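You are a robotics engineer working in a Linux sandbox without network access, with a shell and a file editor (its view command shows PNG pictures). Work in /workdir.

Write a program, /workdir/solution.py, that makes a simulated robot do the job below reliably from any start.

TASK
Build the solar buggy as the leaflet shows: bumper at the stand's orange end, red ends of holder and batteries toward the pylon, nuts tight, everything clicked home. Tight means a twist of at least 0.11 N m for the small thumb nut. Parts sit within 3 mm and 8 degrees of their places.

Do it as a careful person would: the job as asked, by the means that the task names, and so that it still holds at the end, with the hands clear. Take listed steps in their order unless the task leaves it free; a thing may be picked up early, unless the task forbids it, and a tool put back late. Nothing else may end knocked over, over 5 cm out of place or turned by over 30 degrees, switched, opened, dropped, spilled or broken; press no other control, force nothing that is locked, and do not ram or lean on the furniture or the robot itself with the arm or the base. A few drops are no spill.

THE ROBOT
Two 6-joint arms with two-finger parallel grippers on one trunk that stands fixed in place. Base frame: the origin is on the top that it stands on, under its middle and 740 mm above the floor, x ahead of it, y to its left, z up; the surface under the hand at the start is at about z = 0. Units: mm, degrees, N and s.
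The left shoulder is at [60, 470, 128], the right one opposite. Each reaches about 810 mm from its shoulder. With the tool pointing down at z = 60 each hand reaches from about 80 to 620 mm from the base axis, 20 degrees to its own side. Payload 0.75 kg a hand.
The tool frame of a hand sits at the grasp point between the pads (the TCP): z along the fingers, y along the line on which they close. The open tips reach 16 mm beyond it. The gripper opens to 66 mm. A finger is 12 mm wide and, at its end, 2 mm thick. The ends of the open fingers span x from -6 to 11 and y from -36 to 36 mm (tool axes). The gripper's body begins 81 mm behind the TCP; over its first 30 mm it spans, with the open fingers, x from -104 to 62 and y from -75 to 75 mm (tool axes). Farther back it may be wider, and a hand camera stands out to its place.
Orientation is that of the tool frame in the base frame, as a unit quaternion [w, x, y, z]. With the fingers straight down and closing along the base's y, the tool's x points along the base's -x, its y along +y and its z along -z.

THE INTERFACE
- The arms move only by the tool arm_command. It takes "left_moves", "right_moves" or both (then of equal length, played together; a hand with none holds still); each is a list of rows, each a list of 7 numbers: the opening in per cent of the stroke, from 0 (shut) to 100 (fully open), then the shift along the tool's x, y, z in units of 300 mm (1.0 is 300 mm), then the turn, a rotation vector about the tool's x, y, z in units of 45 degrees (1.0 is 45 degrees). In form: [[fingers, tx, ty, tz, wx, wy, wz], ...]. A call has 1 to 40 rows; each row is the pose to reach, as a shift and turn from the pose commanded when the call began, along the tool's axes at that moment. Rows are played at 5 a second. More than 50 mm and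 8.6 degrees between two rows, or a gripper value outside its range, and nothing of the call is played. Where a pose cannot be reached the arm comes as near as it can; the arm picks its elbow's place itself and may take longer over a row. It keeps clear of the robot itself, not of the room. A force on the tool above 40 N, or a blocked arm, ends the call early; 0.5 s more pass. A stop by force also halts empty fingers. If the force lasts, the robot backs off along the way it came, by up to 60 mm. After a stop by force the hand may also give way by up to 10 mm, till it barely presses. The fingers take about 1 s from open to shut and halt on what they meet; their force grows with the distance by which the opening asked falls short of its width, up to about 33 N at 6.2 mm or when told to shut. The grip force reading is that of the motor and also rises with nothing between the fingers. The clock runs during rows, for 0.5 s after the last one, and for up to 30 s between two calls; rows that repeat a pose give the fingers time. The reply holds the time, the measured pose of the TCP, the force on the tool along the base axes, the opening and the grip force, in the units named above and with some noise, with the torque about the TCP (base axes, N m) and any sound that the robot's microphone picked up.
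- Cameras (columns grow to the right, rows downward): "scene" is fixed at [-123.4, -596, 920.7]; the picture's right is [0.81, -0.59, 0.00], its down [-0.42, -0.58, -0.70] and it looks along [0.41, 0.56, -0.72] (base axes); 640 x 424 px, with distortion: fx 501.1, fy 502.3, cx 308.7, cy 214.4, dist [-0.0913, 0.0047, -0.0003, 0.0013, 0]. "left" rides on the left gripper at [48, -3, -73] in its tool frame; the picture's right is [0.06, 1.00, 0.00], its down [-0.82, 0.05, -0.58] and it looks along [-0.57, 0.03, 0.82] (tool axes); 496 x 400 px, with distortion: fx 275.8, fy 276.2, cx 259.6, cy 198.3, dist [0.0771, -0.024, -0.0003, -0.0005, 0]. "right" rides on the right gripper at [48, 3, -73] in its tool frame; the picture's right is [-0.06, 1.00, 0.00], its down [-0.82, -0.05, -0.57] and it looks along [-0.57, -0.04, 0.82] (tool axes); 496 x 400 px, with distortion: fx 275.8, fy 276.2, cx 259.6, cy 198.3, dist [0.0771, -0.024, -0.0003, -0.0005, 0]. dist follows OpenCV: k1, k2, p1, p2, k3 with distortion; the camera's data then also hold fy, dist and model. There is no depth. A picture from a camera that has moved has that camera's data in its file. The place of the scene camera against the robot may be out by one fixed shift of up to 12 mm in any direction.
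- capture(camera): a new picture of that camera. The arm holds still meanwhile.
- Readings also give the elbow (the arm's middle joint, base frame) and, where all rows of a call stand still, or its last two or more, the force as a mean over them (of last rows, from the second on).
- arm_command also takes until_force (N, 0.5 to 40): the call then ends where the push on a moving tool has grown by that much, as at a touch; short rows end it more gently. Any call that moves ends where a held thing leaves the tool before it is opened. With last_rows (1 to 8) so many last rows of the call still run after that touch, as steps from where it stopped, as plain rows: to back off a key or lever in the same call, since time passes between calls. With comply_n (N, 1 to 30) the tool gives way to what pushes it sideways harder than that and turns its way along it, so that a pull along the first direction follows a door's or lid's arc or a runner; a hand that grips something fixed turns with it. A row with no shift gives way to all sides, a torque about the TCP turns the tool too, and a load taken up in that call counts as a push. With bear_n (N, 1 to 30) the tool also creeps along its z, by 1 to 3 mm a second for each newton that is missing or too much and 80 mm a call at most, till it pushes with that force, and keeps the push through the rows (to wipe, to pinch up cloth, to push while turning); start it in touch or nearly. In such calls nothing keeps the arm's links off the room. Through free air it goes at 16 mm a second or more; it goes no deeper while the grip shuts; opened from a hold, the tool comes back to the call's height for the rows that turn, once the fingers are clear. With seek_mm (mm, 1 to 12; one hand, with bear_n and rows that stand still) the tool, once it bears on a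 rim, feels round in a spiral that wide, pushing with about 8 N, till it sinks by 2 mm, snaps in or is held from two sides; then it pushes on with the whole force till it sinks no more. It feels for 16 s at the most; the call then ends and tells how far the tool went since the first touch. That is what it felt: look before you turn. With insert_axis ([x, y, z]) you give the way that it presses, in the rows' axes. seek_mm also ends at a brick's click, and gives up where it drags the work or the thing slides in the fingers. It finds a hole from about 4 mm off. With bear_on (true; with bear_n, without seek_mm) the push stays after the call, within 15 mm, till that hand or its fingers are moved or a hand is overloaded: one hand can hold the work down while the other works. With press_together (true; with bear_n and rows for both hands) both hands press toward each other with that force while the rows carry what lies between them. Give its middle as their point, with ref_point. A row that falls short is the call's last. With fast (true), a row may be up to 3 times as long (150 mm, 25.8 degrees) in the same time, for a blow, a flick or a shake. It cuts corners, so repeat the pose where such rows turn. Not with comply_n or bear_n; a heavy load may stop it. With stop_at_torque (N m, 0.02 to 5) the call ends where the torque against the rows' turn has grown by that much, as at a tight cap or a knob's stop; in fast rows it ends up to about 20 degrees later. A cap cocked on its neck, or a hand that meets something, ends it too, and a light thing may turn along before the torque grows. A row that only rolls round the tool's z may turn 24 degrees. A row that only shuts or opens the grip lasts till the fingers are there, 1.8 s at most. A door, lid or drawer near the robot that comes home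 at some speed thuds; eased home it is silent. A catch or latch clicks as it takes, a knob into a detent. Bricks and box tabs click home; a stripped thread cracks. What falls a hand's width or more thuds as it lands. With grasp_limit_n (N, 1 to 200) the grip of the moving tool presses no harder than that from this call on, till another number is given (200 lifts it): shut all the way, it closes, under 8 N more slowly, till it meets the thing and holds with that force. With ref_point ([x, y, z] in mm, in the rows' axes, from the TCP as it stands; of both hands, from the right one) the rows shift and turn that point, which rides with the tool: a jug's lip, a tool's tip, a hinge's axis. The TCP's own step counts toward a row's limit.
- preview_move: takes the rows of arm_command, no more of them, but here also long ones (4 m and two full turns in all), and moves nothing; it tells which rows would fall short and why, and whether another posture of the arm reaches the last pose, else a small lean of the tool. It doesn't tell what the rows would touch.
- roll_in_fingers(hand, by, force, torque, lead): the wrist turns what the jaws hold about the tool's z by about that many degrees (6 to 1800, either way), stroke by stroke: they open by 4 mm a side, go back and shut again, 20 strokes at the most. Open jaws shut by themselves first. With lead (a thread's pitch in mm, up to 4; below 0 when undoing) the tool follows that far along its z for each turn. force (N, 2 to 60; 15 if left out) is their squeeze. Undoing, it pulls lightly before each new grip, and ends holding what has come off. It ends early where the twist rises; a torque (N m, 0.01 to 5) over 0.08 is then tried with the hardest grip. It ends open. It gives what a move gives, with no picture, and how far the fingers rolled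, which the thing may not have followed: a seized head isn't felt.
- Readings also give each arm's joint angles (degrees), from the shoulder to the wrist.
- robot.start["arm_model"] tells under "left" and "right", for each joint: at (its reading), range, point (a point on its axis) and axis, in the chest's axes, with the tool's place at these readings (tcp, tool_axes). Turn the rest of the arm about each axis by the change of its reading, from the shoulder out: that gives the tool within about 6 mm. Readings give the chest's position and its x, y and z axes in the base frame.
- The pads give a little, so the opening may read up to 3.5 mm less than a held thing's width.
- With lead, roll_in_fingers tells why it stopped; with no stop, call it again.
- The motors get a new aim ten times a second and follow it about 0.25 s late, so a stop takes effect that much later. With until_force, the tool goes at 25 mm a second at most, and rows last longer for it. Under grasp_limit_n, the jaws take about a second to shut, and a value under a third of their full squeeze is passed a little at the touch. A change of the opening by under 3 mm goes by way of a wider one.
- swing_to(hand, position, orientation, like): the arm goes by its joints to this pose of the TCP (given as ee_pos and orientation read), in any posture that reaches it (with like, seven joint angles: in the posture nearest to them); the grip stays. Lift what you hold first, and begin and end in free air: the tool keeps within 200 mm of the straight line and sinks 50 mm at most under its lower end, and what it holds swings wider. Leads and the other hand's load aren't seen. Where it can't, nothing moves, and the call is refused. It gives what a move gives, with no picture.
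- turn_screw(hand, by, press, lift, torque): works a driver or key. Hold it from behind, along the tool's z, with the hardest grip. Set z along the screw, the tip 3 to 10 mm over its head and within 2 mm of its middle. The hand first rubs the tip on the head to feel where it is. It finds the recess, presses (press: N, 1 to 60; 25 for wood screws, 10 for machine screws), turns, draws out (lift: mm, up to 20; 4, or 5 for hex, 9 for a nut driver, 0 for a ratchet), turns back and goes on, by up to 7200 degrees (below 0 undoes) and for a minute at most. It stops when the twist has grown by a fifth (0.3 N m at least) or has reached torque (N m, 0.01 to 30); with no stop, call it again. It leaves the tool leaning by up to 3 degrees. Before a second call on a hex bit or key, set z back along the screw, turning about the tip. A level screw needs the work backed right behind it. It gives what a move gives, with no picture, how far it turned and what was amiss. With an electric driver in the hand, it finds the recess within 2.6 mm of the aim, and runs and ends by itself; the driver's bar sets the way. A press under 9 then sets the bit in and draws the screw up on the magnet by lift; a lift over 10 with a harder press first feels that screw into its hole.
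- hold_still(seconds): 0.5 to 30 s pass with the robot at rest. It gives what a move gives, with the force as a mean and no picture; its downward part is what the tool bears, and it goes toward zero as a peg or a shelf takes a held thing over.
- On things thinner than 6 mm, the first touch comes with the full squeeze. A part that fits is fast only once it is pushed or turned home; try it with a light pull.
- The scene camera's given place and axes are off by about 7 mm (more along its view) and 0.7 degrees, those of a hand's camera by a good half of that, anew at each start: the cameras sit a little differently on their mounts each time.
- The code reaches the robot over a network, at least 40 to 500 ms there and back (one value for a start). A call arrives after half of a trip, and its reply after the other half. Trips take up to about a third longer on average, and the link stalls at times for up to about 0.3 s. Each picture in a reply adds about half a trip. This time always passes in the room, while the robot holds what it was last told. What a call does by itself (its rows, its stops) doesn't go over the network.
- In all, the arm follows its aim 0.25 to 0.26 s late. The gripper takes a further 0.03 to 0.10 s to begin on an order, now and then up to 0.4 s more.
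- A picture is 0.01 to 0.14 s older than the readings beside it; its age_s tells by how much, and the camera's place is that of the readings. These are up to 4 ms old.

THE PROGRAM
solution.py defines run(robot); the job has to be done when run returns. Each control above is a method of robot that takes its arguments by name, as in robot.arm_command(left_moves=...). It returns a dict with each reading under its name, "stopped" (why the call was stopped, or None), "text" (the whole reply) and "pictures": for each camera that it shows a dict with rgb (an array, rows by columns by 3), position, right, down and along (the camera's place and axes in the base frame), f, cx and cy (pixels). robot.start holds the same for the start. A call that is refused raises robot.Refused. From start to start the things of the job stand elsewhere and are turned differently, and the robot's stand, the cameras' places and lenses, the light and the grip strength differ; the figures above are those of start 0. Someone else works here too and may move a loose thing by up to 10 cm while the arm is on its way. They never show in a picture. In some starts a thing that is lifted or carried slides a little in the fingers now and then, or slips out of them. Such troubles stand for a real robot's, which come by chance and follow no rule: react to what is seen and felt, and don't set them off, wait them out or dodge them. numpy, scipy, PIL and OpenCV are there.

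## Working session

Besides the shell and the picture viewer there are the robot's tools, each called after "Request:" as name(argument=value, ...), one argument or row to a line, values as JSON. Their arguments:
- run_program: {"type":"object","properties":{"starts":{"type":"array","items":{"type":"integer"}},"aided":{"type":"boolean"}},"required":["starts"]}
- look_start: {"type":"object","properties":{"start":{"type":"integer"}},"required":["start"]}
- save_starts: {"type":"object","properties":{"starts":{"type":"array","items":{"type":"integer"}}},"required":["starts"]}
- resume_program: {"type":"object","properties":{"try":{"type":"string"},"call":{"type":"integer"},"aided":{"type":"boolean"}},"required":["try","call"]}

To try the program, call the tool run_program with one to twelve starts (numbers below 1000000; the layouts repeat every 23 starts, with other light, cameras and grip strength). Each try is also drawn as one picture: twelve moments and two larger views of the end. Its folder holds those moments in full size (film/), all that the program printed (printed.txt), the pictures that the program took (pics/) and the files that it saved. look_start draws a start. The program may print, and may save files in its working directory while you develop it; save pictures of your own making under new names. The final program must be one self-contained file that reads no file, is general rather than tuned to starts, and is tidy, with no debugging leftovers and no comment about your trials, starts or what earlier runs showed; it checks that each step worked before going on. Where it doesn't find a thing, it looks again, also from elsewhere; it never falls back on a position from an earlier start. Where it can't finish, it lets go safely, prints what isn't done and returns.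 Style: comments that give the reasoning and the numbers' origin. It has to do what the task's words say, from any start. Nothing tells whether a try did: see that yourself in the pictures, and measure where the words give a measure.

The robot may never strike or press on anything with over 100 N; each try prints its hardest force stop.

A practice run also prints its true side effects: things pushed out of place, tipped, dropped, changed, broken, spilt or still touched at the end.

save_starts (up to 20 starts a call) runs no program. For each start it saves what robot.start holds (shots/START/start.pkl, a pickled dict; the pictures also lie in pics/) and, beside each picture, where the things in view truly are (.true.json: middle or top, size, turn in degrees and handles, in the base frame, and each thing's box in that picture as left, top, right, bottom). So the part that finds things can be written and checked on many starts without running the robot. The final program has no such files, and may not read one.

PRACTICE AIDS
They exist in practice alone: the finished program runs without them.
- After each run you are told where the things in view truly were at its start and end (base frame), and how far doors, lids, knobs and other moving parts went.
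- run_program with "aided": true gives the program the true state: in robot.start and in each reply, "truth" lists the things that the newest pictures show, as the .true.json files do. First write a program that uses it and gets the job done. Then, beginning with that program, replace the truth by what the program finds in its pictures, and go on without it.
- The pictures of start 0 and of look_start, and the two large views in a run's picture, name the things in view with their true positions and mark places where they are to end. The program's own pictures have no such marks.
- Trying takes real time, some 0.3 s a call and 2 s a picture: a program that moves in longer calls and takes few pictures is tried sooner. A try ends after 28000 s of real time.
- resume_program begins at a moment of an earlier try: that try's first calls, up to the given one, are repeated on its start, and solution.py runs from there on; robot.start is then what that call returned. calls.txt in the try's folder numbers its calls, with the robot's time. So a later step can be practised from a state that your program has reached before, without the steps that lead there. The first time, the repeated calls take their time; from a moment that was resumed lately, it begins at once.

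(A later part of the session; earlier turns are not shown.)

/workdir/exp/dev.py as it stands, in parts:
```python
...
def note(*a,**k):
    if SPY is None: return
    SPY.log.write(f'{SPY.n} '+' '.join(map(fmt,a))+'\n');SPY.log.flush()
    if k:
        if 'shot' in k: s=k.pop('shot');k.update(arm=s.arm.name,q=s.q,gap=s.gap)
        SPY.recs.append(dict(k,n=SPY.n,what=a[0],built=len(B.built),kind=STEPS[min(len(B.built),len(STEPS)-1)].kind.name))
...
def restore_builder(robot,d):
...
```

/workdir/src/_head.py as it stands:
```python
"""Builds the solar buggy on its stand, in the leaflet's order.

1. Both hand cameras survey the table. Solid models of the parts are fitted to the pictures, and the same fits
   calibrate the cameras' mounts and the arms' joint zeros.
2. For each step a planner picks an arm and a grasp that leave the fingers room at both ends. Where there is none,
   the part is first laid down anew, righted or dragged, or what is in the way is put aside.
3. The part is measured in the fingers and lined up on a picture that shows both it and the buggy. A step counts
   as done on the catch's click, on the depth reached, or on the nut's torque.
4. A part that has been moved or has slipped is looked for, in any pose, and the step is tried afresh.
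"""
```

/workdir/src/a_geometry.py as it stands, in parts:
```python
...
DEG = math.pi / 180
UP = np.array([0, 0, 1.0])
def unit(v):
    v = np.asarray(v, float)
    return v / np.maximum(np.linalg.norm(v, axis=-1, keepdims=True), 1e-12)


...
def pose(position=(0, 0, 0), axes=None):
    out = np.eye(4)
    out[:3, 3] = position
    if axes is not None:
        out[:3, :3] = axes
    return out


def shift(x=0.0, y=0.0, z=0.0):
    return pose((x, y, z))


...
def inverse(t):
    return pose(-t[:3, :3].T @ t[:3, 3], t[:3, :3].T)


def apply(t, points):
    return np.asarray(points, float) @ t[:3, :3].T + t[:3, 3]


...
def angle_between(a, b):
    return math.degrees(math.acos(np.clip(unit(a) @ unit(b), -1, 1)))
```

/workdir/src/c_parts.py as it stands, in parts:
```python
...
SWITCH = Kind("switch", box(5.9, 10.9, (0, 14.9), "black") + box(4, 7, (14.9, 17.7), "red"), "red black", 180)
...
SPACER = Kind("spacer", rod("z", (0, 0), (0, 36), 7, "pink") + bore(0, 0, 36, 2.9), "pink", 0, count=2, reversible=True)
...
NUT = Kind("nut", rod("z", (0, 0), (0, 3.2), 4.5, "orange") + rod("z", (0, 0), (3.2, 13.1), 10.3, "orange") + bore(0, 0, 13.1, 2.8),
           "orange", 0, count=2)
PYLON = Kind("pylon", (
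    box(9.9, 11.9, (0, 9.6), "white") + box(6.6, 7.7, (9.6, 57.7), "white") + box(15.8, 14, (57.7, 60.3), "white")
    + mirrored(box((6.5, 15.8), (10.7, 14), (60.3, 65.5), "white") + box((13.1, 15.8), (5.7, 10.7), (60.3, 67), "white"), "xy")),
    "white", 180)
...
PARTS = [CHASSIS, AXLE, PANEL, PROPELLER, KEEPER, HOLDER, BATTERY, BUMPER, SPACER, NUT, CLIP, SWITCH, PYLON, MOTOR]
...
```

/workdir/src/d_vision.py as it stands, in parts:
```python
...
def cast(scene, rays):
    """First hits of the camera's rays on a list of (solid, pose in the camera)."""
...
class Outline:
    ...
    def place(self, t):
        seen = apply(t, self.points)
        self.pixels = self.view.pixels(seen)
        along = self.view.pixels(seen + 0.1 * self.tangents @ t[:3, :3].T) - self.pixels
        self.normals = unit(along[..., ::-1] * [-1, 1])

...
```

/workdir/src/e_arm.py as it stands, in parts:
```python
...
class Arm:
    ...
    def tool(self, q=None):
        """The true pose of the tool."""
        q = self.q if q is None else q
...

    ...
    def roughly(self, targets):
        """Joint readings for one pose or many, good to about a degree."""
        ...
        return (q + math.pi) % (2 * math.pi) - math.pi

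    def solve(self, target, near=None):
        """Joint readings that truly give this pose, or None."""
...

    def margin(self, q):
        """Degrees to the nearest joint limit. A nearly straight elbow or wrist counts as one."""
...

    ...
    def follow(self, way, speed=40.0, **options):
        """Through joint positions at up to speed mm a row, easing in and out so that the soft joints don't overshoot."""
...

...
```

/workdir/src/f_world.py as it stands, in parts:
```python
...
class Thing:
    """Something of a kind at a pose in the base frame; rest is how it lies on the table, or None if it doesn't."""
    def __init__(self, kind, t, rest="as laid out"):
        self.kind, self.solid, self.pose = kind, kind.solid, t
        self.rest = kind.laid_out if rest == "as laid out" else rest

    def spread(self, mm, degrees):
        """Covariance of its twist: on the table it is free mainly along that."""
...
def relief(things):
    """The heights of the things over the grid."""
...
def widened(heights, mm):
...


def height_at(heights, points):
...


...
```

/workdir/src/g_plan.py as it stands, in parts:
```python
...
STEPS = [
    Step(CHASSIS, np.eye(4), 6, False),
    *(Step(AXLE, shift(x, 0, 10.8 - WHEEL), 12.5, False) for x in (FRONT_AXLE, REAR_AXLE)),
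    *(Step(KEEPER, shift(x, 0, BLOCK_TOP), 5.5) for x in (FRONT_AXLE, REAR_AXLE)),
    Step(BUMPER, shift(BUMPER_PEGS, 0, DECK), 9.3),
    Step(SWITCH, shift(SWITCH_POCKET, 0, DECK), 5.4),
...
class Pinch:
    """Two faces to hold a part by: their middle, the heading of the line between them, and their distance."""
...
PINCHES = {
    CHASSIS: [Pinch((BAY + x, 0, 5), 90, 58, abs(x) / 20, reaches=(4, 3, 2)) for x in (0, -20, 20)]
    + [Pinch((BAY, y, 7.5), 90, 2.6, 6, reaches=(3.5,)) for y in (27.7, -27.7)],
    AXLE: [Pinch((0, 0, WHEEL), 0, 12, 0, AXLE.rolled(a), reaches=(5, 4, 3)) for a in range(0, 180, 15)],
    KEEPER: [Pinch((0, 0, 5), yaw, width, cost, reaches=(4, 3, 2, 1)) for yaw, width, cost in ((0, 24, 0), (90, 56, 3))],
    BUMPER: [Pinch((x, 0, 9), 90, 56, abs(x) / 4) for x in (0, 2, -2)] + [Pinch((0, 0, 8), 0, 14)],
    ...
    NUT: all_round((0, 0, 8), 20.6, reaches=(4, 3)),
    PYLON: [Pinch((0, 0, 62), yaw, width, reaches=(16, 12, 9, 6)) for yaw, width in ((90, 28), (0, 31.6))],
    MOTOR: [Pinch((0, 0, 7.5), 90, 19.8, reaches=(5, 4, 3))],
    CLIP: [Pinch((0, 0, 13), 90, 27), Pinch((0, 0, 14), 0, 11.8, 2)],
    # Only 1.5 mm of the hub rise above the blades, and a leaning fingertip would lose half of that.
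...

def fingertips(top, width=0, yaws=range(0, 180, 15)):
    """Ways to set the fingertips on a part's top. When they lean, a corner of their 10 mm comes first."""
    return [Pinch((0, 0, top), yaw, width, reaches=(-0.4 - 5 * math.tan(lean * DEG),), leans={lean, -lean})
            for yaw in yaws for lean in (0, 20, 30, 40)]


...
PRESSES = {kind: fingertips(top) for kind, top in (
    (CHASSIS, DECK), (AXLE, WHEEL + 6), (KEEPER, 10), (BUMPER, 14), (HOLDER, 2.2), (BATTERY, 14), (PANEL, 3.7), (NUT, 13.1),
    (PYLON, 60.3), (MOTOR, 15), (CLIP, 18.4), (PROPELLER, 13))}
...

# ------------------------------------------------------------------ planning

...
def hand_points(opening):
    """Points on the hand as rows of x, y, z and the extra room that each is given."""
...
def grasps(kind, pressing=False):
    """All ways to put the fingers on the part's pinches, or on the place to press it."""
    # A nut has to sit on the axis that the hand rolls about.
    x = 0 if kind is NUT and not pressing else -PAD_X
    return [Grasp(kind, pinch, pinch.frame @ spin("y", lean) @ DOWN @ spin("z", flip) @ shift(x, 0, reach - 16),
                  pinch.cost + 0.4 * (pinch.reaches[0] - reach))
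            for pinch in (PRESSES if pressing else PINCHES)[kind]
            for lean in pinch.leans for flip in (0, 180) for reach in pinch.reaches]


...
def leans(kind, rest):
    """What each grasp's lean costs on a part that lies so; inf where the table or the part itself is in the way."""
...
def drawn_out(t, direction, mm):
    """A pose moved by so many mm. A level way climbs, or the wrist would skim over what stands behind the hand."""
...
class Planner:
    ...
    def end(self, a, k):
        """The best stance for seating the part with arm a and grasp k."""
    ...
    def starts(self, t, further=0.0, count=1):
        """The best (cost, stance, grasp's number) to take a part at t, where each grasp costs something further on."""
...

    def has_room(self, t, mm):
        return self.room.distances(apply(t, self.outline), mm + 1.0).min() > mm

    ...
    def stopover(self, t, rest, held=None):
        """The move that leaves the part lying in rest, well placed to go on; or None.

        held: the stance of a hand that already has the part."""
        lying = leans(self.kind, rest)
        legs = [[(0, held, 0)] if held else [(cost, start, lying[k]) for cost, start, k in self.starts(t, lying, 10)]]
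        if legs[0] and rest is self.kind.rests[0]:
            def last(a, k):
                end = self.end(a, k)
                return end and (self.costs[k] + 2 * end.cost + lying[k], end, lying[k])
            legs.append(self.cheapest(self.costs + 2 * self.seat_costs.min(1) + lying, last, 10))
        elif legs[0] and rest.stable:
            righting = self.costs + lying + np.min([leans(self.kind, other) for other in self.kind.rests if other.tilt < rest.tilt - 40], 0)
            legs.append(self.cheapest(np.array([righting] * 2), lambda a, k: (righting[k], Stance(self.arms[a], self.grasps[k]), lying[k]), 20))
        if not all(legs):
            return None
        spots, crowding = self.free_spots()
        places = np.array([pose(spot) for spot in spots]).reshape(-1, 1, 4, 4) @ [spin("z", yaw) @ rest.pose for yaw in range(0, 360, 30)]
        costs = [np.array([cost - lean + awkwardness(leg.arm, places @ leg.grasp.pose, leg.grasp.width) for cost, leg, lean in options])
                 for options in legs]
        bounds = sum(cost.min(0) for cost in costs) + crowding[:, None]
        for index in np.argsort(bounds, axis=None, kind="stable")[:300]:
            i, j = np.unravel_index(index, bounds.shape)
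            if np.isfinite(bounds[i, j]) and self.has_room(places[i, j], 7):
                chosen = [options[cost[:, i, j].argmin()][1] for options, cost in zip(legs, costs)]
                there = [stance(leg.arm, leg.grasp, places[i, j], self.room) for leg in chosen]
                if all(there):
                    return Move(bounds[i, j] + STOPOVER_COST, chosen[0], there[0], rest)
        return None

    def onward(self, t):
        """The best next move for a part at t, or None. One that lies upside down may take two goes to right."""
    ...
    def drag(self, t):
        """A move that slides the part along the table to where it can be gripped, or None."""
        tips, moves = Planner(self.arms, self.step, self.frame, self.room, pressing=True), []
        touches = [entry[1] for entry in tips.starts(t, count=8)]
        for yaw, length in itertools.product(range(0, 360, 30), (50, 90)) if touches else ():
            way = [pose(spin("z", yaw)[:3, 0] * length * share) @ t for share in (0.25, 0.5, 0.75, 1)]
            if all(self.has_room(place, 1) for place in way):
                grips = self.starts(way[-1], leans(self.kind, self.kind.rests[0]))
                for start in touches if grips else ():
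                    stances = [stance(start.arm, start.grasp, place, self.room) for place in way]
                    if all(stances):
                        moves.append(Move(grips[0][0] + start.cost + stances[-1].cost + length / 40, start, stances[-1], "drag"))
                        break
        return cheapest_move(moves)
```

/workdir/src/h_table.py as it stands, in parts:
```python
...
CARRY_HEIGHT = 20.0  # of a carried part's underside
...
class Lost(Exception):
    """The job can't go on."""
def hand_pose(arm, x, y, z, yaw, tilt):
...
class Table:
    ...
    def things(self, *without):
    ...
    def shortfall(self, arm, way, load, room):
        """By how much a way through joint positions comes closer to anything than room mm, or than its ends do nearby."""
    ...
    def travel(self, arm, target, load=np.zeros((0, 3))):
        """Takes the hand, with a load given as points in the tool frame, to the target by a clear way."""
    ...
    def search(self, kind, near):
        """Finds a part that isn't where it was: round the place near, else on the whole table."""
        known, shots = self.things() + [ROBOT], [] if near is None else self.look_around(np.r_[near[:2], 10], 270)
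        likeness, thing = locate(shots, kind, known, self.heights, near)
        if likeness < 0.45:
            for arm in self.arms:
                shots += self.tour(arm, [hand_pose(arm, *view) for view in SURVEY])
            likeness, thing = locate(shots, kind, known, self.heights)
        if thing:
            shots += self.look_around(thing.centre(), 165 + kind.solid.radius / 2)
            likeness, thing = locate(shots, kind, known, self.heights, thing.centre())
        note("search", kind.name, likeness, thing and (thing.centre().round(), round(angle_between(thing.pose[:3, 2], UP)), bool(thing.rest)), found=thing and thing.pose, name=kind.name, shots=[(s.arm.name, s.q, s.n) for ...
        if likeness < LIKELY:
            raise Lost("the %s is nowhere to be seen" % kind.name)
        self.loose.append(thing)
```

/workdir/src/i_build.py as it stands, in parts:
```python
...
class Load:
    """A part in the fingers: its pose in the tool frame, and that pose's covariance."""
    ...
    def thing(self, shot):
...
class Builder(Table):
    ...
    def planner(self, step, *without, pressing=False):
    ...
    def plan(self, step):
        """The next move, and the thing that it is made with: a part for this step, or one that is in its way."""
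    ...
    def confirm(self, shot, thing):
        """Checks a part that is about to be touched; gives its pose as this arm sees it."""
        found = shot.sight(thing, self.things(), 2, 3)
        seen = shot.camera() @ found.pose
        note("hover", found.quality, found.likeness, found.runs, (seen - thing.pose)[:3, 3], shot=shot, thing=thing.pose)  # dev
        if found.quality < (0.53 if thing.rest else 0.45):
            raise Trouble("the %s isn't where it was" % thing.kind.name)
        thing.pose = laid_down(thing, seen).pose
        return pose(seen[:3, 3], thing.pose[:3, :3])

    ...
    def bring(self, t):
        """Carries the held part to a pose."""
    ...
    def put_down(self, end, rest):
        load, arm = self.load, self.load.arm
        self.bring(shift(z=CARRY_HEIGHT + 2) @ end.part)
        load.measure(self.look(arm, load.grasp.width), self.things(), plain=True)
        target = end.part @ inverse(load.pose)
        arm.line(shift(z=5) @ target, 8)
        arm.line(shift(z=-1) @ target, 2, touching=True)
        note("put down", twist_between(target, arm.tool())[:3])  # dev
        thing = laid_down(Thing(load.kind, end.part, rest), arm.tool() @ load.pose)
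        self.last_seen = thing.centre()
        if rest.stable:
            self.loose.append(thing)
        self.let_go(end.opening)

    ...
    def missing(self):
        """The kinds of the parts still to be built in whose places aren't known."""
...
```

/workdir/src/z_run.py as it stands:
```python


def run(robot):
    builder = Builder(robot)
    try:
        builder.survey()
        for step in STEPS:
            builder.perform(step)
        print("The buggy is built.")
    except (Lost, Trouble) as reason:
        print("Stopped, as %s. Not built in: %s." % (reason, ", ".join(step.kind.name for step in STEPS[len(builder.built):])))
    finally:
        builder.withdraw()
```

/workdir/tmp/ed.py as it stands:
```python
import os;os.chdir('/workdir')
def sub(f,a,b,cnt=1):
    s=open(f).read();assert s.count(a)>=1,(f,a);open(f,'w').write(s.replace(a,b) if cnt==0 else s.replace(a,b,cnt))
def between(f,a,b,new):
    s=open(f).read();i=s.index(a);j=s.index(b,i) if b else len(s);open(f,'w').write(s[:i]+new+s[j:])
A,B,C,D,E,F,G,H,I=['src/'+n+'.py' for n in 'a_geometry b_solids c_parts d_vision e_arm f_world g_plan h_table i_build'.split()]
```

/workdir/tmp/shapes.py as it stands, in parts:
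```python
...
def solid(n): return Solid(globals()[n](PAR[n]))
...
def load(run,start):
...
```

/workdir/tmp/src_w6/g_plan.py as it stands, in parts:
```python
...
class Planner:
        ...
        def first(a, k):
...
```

View /workdir/tmp/m.png

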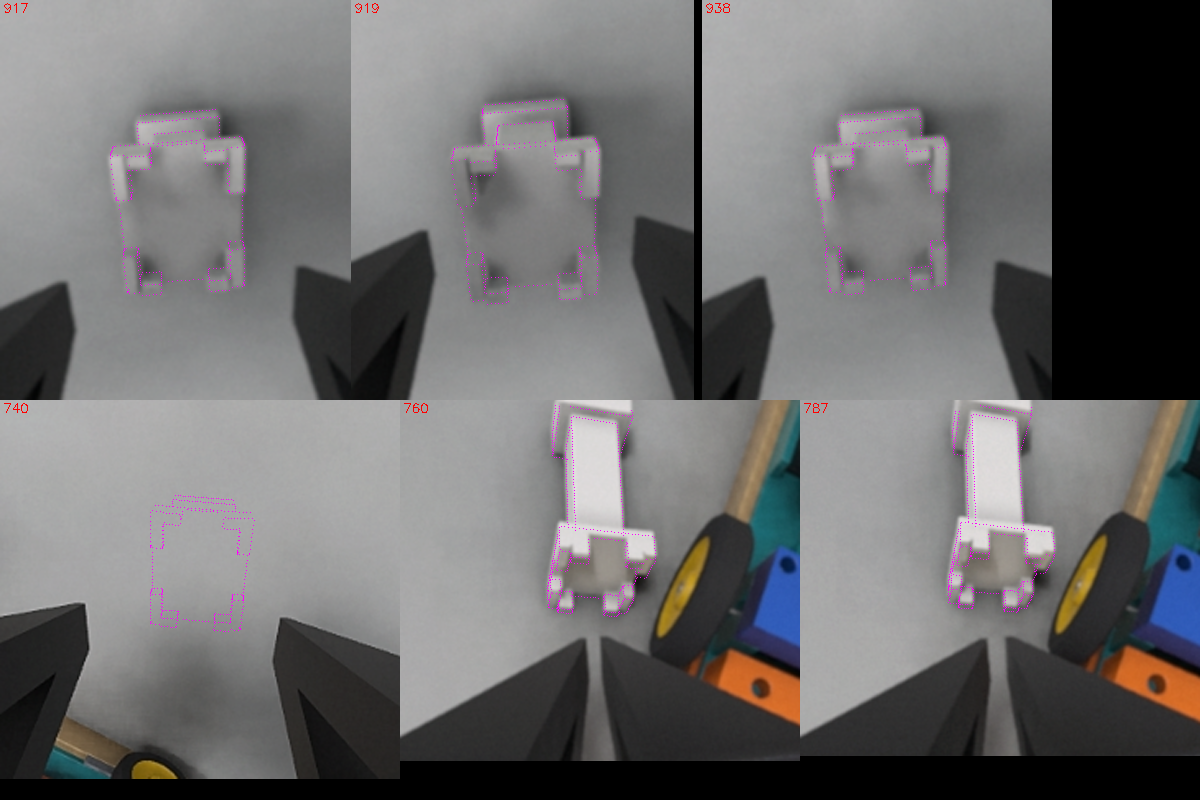

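```bash
cd /workdir/tmp; export OMP_NUM_THREADS=1 OPENBLAS_NUM_THREADS=1; python3 - <<'E'
from ed import *
sub(G,'''    PYLON: [Pinch((0, 0, 62), yaw, width, reaches=(16, 12, 9, 6)) for yaw, width in ((90, 28), (0, 31.6))],
''','''    PYLON: [Pinch((0, 0, 62), yaw, width, reaches=(16, 12, 9, 6)) for yaw, width in ((90, 28), (0, 31.6))]
    + [Pinch((0, 0, z), yaw, width, 3, reaches=(6, 4)) for z in (20, 35) for yaw, width in ((90, 15.4), (0, 13.2))],
''')
between(G,'def fingertips(','# ------------------------------------------------------------------ planning','''def fingertips(top, width=0, yaws=range(0, 180, 15), frame=np.eye(4)):
    """Ways to set the fingertips on a part's top. When they lean, a corner of their 10 mm comes first."""
    return [Pinch((0, 0, top), yaw, width, 0, frame, (-0.4 - 5 * math.tan(lean * DEG),), {lean, -lean})
            for yaw in yaws for lean in (0, 20, 30, 40)]


def presses(kind):
    """Where a part is pressed home or dragged, in each of its rests. The tips straddle the switch's rocker and the spacer's post."""
    found = {SWITCH: fingertips(14.9, 16, [90]), SPACER: fingertips(36, 9), NUT: fingertips(13.1)}.get(kind, [])
    for rest in kind.rests[bool(found):]:
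        frame = inverse(rest.pose)
        depth = kind.solid.cast(apply(frame, 100 * UP), -frame[None, :3, 2])[0][0]
        found += fingertips(100 - depth, frame=frame) if rest.stable and np.isfinite(depth) else []
    return found


''')
sub(G,'for pinch in (PRESSES if pressing else PINCHES)[kind]','for pinch in (presses(kind) if pressing else PINCHES[kind])')
sub(G,'''        touches = [entry[1] for entry in tips.starts(t, count=8)]
''','''        on_top = np.array([0 if (t @ grasp.pinch.frame)[2, 2] > 0.8 else np.inf for grasp in tips.grasps])
        touches = [entry[1] for entry in tips.starts(t, on_top, 8)]
        righting = self.righting(angle_between(t[:3, 2], UP))
''')
sub(G,'grips = self.starts(way[-1], leans(self.kind, self.kind.rests[0]))','grips = self.starts(way[-1], righting)')
sub(G,'''            righting = self.costs + lying + np.min([leans(self.kind, other) for other in self.kind.rests if other.tilt < rest.tilt - 40], 0)
''','''            righting = self.costs + lying + self.righting(rest.tilt)
''')
sub(G,'''    def has_room(self''','''    def righting(self, tilt):
        """What each grasp costs for setting down a part that is tilted so, well nearer to upright."""
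        return np.min([leans(self.kind, rest) for rest in self.kind.rests if rest.tilt <= max(tilt - 40, 0)], 0)

    def has_room(self''')
sub(F,'''        self.rest = kind.laid_out if rest == "as laid out" else rest
''','''        self.rest = kind.laid_out if rest == "as laid out" else rest
        self.was_sought = False
''')
sub(H,'''        self.loose.append(thing)
''' if 0 else '''            raise Lost("the %s is nowhere to be seen" % kind.name)
''','''            raise Lost("the %s is nowhere to be seen" % kind.name)
        thing.was_sought = True
''')
sub(I,'''        if found.quality < (0.53 if thing.rest else 0.45):
''','''        # In the hand's shadow a part may show poorly; one that has just been seen from four sides is believed sooner.
        if found.quality < (0.53 if thing.rest and not thing.was_sought else 0.42):
''')
E
cd /workdir/tmp; cat > p6.py <<'E'
from core import *
for k in PARTS: print(k.name,sorted({round(float((r.pose@p.frame)[2,3]),1) for p in presses(k) for r in k.rests if r.stable and (r.pose@p.frame)[2,2]>0.99}),end='; ')
d='/workdir/runs/030_start11';b=restore_builder(None,pickle.load(open(d+'/state_15.pkl','rb')))
t=[r['found'] for r in pickle.load(open(d+'/recs.pkl','rb')) if r['what']=='search' and r['name']=='pylon'][0]
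b.loose=[x for x in b.loose if x.kind is not PYLON];P=b.planner(STEPS[15])
for dx in (0,8,16):
  for m in (P.onward(shift(dx)@t),P.drag(shift(dx)@t)):
    print(dx,m and (round(m.cost),m.start.arm.name,m.start.grasp.width,m.start.opening,getattr(m.goal,'tilt',m.goal),m.end.part[:3,3].round(),[round(np.degrees(np.arccos(-(x.part@x.grasp.pose)[2,2]))) for x in m[1:3]]))
E
python3 p6.py; cd ..; for s in 25 4; do grep -B6 -m1 "no clear way" runs/030_start$s/log.txt | sed 's/np.float64//g;s/  */ /g' | cut -c1-150; done
```

```text
chassis [3.9]; axle [27.6]; panel [3.7]; propeller [13.0]; keeper [10.0, 24.0]; holder [2.2, 17.7, 58.8]; battery [14.0]; bumper [14.0]; spacer [14.0, 36.0]; nut [13.1, 20.6]; clip [2.9, 18.4, 27.0]; switch [11.8, 14.9, 17.7, 21.8]; pylon [19.9, 20.8, 60.3]; motor [15.0]; 0 (29, 'right', 15.4, 27.4, 84.1616244128965, array([101., -43.,  10.]), [4, 4])
0 (22, 'right', 0, 12, 'drag', array([248., -89.,  10.]), [20, 20])
8 (29, 'right', 15.4, 27.4, 84.1616244128965, array([101., -43.,  10.]), [4, 4])
8 (22, 'right', 0, 12, 'drag', array([212., -64.,  10.]), [20, 20])
16 (30, 'right', 15.4, 21.0, 84.1616244128965, array([101., -43.,  10.]), [4, 4])
16 (22, 'right', 0, 12, 'drag', array([220., -64.,  10.]), [20, 20])
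349 hover 0.87 0.46 80 [-1.52 -0.04 1.21]
351 hover 0.83 0.53 109 [ 0.27 -0.14 1.39]
357 at grasp [-0.46 -0.31 -0.98]
358 shut 22.90 24 [-0.79 0.24 -0.35]
360 in hand [0.85 0.85 0.85 0.5 0.46] 81 [-0.09 0.12 -0.02] [-0.29 -0.77 0.12]
360 travel 4 20.52
360 TROUBLE there is no clear way for the left arm [563.92 252.68 40.28]
369 hover 0.75 0.69 236 [-0.33 -0.03 1.52]
371 hover 0.68 0.65 366 [ 0.14 -0.28 1.55]
377 at grasp [ 0.73 1.38 -2.52]
378 shut 49.10 50 [ 1.59 2.08 -2.2 ]
380 in hand [0.65 0.65 0.66 0.54 0.56] 494 [0.74 0.05 0.34] [ 0.17 0.26 -0.73]
380 travel 4 12.30
380 TROUBLE there is no clear way for the left arm [627.55 227.36 44.02]
```

```bash
cd /workdir/tmp; export OMP_NUM_THREADS=1 OPENBLAS_NUM_THREADS=1; python3 - <<'E'
from ed import *
between(H,'''        raised, high = np.array([0, -6''','''            best = min(best''','''        raised, high = np.array([0, -6, 0, 0, 0, 0]) * DEG, arm.solve(hand_pose(arm, 270, 230, 250, 0, 0))
        # From either end the hand may rise by some steps, or draw back from the leaflets.
        outs, ins = ([q + k * raised for k in (0, 1, 2, 4)] + [arm.solve(shift(-80, 0, 40) @ arm.tool(q), q)] for q in (arm.q, goal))
        best = np.inf, None
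        for via, (i, j) in itertools.product((0, 1), ((0, 0), (1, 1), (2, 2), (3, 1), (1, 3), (3, 3), (4, 2), (2, 4), (4, 4))):
            way = [outs[i]] * (i > 0) + [np.r_[high[:5], (arm.q[5] + goal[5]) / 2]] * via + [ins[j]] * (j > 0) + [goal]
            if any(q is None for q in way):
                continue
''')
between(H,'''        goal, ways = arm.solve(target), []''','''    def look_around''','''        goal = arm.solve(target)
        ground = np.maximum(widened(np.maximum(relief(self.things()), self.heights), 12) + 12, CARRY_HEIGHT)
        points, shares = np.vstack([hand_points(round(arm.opening))[::3, :3], load]), np.linspace(0, 1, 25)
        for turned in (shares, shares ** 3, 1 - (1 - shares) ** 3) if goal is not None else ():  # it may have to turn late, or early
            ways = []
            for bow in (0, 35, -35, 70, -70, 120, -120):
                tools = np.array([arm.tool(arm.q + (goal - arm.q) * share) for share in turned])
                here, there = tools[[0, -1], :3, 3]
                tools[:, :3, 3] = here + np.outer(shares, there - here) + np.outer(np.sin(math.pi * shares), bow * unit(np.cross(UP, there - here)))
                hand = points @ tools[:, :3, :3].transpose(0, 2, 1) + tools[:, None, :3, 3]
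                least = tools[:, 2, 3] + (height_at(ground, hand) - hand[..., 2]).max(1)
                least[[0, -1]] = np.maximum(least[[0, -1]], [here[2], there[2]])
                run = np.r_[0, np.cumsum(np.linalg.norm(np.diff(tools[:, :2, 3], axis=0), axis=1))]
                tools[:, 2, 3] = (least - np.abs(run - run[:, None])).max(1)  # it climbs and sinks at 45 degrees
                if arm.margin(arm.roughly(tools)).min() > -2:
                    snags = any(np.linalg.norm((tools[:, :2] @ [*seat, 1]) - place[:2], axis=1).min() < 18 for seat, place in catches)
                    ways.append(((tools[:, 2, 3] - least.min() + 15).mean() * (run[-1] + 100) * (10 if snags else 1), tools))
            for _, tools in sorted(ways, key=lambda pair: pair[0])[:3]:
                way = [arm.solve(tool) for tool in tools] + [goal]
                if min(map(arm.margin, way)) > -3 and np.abs(np.diff(way, axis=0)).max() < 1 and self.shortfall(arm, way, load, 8) <= 0:
                    note("carry", tools[::4, 2, 3].round(), path=tools[:, :3, 3])  # dev
                    return arm.follow(way, 28)
        self.travel(arm, target, load)

''')
E
cd /workdir/tmp; cat > p7.py <<'E'
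from core import *
import core,multiprocessing
def job(d):
    out=[]
    for i,step in enumerate(STEPS):
        if not os.path.exists(d+f'/state_{i}.pkl'): break
        b=restore_builder(None,pickle.load(open(d+f'/state_{i}.pkl','rb')))
        if b.missing(): continue
        for leg in range(2):
            try: th,m=b.plan(step)
            except (Lost,Trouble) as e: out.append(f'{step.kind.name}:NOPLAN');break
            if m.goal=='drag': break
            arm=m.start.arm;b.loose.remove(th);arm.opening=0;arm.q=arm.solve(shift(z=25)@m.start.part@m.start.grasp.pose);b.busy=arm
            b.load=Load(arm,m.start.grasp,inverse(m.start.grasp.pose));rec=[]
            arm.follow=lambda way,*a,**k:rec.append(max(arm.tool(q)[2,3] for q in way))
            arm.glide=lambda q,**k:rec.append(-arm.tool(q)[2,3])
            o=(b.frame()@step.seat)[:3,2]
            try:
                b.bring(drawn_out(m.end.part,o,step.lead_in+25) if m.goal=='seat' else shift(z=22)@m.end.part)
                if rec[0]<0: out.append(f'{step.kind.name}:travel{-min(rec):.0f}')
                elif rec[0]>150: out.append(f'{step.kind.name}:high{rec[0]:.0f}')
            except Trouble as e: out.append(f'{step.kind.name}:{str(e)[:22]}')
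            if m.goal=='seat' or not m.goal.stable: break
            b.loose.append(Thing(th.kind,m.end.part,m.goal))
    print(os.path.basename(d),out,flush=True)
if __name__=='__main__': multiprocessing.Pool(2).map(job,sorted(glob.glob('/workdir/runs/030_*'))+[f'/workdir/runs/029_start{k}' for k in (1,7,13,17)],1)
E
time python3 p7.py
```

```text
030_start10 ['pylon:travel250', 'propeller:high153']
030_start11 ['chassis:travel172', 'pylon:travel250']
030_start14 ['pylon:travel250', 'clip:travel250']
030_start25 ['chassis:travel182', 'axle:travel206', 'keeper:there is no clear way ', 'nut:travel166', 'pylon:travel250', 'propeller:high155']
030_start28 ['pylon:travel250']
030_start35 ['battery:travel199', 'pylon:travel242']
030_start4 ['battery:travel99', 'pylon:travel232']
030_start42 ['pylon:travel250']
029_start1 ['keeper:travel118', 'pylon:travel242']
029_start7 ['pylon:travel254', 'motor:travel264']
029_start13 ['pylon:travel159', 'propeller:travel250']
029_start17 ['chassis:travel166', 'bumper:travel248', 'pylon:travel229', 'clip:travel272']
real	4m44.495s
user	8m57.699s
sys	0m0.361s
```

```bash
cd /workdir; ls; wc -l src/*.py; cat build.py; ls exp tmp | head -120
```

```text
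build.py
exp
pics
runs
shots
solution.py
src
start0
tmp
    10 src/_head.py
    96 src/a_geometry.py
   143 src/b_solids.py
   194 src/c_parts.py
   309 src/d_vision.py
   262 src/e_arm.py
   390 src/f_world.py
   153 src/f_zstray.py
   414 src/g_plan.py
   198 src/h_table.py
   489 src/i_build.py
    13 src/z_run.py
  2671 total
"""build.py                       -> final solution (dev lines stripped)
build.py exp/x.py [last] [run state]  -> dev solution, optionally resuming from runs/<run>/state_<state>.pkl"""
import glob,sys,re,pickle,zlib,base64
src=''.join(open(f).read() for f in sorted(glob.glob('src/[a-y]_*.py')))
if len(sys.argv)==1:
    src=open('src/_head.py').read()+src+open('src/z_run.py').read()
    src=''.join(l for l in src.splitlines(True) if not l.rstrip().endswith('# dev'))
else:
    state=None
    if len(sys.argv)>3:
        state={}
        for run in sys.argv[3].split(','):
            d=sorted(glob.glob(f'runs/{run}'))[0];raw=open(d+f'/state_{sys.argv[4]}.pkl','rb').read()
            state[int(d.split('start')[-1])]=base64.b64encode(zlib.compress(raw));print(d,'resume call',pickle.loads(raw)['n'])
    src+=f'\nSTATE={state!r}\nLAST={int(sys.argv[2]) if len(sys.argv)>2 else 99}\n'+open('exp/dev.py').read()+open(sys.argv[1]).read()
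open('solution.py','w').write(src);compile(src,'s','exec')
exp:
dev.py
flip.py
handshape.py
hyst.py
hyst2.py
nut.py
orbit.py
probe.py
prop.py
prop2.py
steps.py
stiff.py
survey.py

tmp:
T_axle.pkl
T_battery.pkl
T_buggy.pkl
T_clip.pkl
T_holder.pkl
T_motor.pkl
T_nut.pkl
T_panel.pkl
T_pylon.pkl
T_spacer.pkl
T_switch.pkl
b1.py
b2.py
ba0.pkl
ba6.pkl
c1.py
c2.py
cal.pkl
cam.py
cams.pkl
carve.py
chart.pkl
chart_old.pkl
core.py
data.py
dry.py
e1.py
e2.py
e3.py
e4.py
e5.py
ed.py
ed1.py
ev.py
fake.py
fing.py
fing2.py
inh.py
k1.py
k2.py
kin.py
l1.py
l2.py
lg.sh
m.png
m1.png
m2.png
m2.py
m3.py
map.py
mont.py
mounts.pkl
obs.pkl
p1.py
p2.py
p3.py
p4.py
p5.py
p6.py
p7.py
par.pkl
par2.pkl
plot.py
prop.npy
propT.pkl
s1.py
s2.py
s3.py
s4.py
s5.py
s6.py
s7.py
sh2.py
shapes.py
show.py
sm.sh
src_w6
v1.py
v2.py
v3.py
v4.py
v5.py
w1.py
w2.py
w3.py
w4.py
w5.py
w6.py
x1.py
x2.py
x3.log
x3.py
x4.py
x5.py
x6.log
x6.py
x7.py
x8.py
y1.py
y2.py
y3.py
y4.py
y5.py
y6.py
```

```bash
cd /workdir; cat src/z_run.py; cat src/_head.py; cat exp/steps.py; cat tmp/sm.sh; cat tmp/dry.py
```

```text
def run(robot):
    builder = Builder(robot)
    try:
        builder.survey()
        for step in STEPS:
            builder.perform(step)
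        print("The buggy is built.")
    except (Lost, Trouble) as reason:
        print("Stopped, as %s. Not built in: %s." % (reason, ", ".join(step.kind.name for step in STEPS[len(builder.built):])))
    finally:
        builder.withdraw()
"""Builds the solar buggy on its stand, in the leaflet's order.

1. Both hand cameras survey the table. Solid models of the parts are fitted to the pictures, and the same fits
   calibrate the cameras' mounts and the arms' joint zeros.
2. For each step a planner picks an arm and a grasp that leave the fingers room at both ends. Where there is none,
   the part is first laid down anew, righted or dragged, or what is in the way is put aside.
3. The part is measured in the fingers and lined up on a picture that shows both it and the buggy. A step counts
   as done on the catch's click, on the depth reached, or on the nut's torque.
4. A part that has been moved or has slipped is looked for, in any pose, and the step is tried afresh.
"""
def run(robot):
    b=None
    try:
        b=begin(robot)
        if 'prepare' in globals(): prepare(b)
        for step in STEPS[len(b.built):LAST]:
            note('=====',len(b.built),step.kind.name,'t',round(SPY.t),'real',round(time.time()-SPY.t0))
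            b.perform(step);save(len(b.built))
        import resource;note('DONE','t',round(SPY.t),'real',round(time.time()-SPY.t0),'MB',resource.getrusage(0).ru_maxrss//1024)
    except Exception:
        note(traceback.format_exc()[-900:]);pickle.dump(SPY.recs,open('recs.pkl','wb'))
    if b: b.withdraw()
#!/bin/bash
# sm.sh RUN : troubles of each start, repeats folded
for d in /workdir/runs/$1_start${2:-*}; do echo "--- $(basename $d)"; awk '/=====/{k=$4} /TROUBLE|search|FLIP|DONE|Lost|Error|SLID|slid near/{n=$1;$1="";s=$0;gsub(/np.float64|array|stopped in row|; the commanded pose is now the measured one/,"",s);gsub(/ +/," ",s);key=k substr(s,1,18);c[key]++; if(c[key]<=2) print n,k,s}' $d/log.txt | cut -c1-${W:-125}; done
# dry run of the dev solution on the kinematic stand-in, with fits that always agree
import sys,os,pickle
k=int(sys.argv[1]) if len(sys.argv)>1 else 0
from x6 import *
import fake
f=fake.Fake(k);os.chdir('/tmp');G={};exec(open('/workdir/solution.py').read(),G)
def survey(self):
    E,TW,TH,L,H=CH[k];T=[G['Thing'](G['ALLK'][n],p,*([None] if n=='battery' and p[2,3]>1 else [])) for n,p in TH];self.stand=T[0];self.loose=T[1:];self.leaflets=[G['Thing'](G['leaflet'](w),p) for w,p in L];self.heights=H;self.layers=G['Room'].layered(H)
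    for a in self.arms:a.glide(a.solve(G['hand_pose'](a,*G['PARK'])))
G['Table'].survey=survey;G['STATE']=None
G['fit']=lambda view,solid,guess,*a,**k:G['Fit'](guess,np.eye(6),.8,100)
G['Load'].has_slid=lambda *a:False
def loc(shots,kind,known,H,near=None): return .8,G['Thing'](kind,G['pose'](np.r_[near[:2],0])@LASTP[0],kind.rests[0])
LASTP=[np.eye(4)];G['locate']=loc
G['Shot'].colour_match=lambda *a:1.
og=G['Arm'].grip;opick=G['Builder'].pick;W=[0]
def pick(self,thing,start): W[0]=start.grasp.width;return opick(self,thing,start)
G['Builder'].pick=pick
oc=f.arm_command
def ac(**k):
    r=oc(**k)
    for n in ('left','right'):
        if r[n+'_finger_gap']<.1:r[n+'_finger_gap']=W[0]-1
    return r
f.arm_command=ac
G['run'](f);print(os.popen('grep -c . /tmp/log.txt; grep -A12 Traceback /tmp/log.txt; tail -n 12 /tmp/log.txt').read(),f.calls,round(f.t))
```

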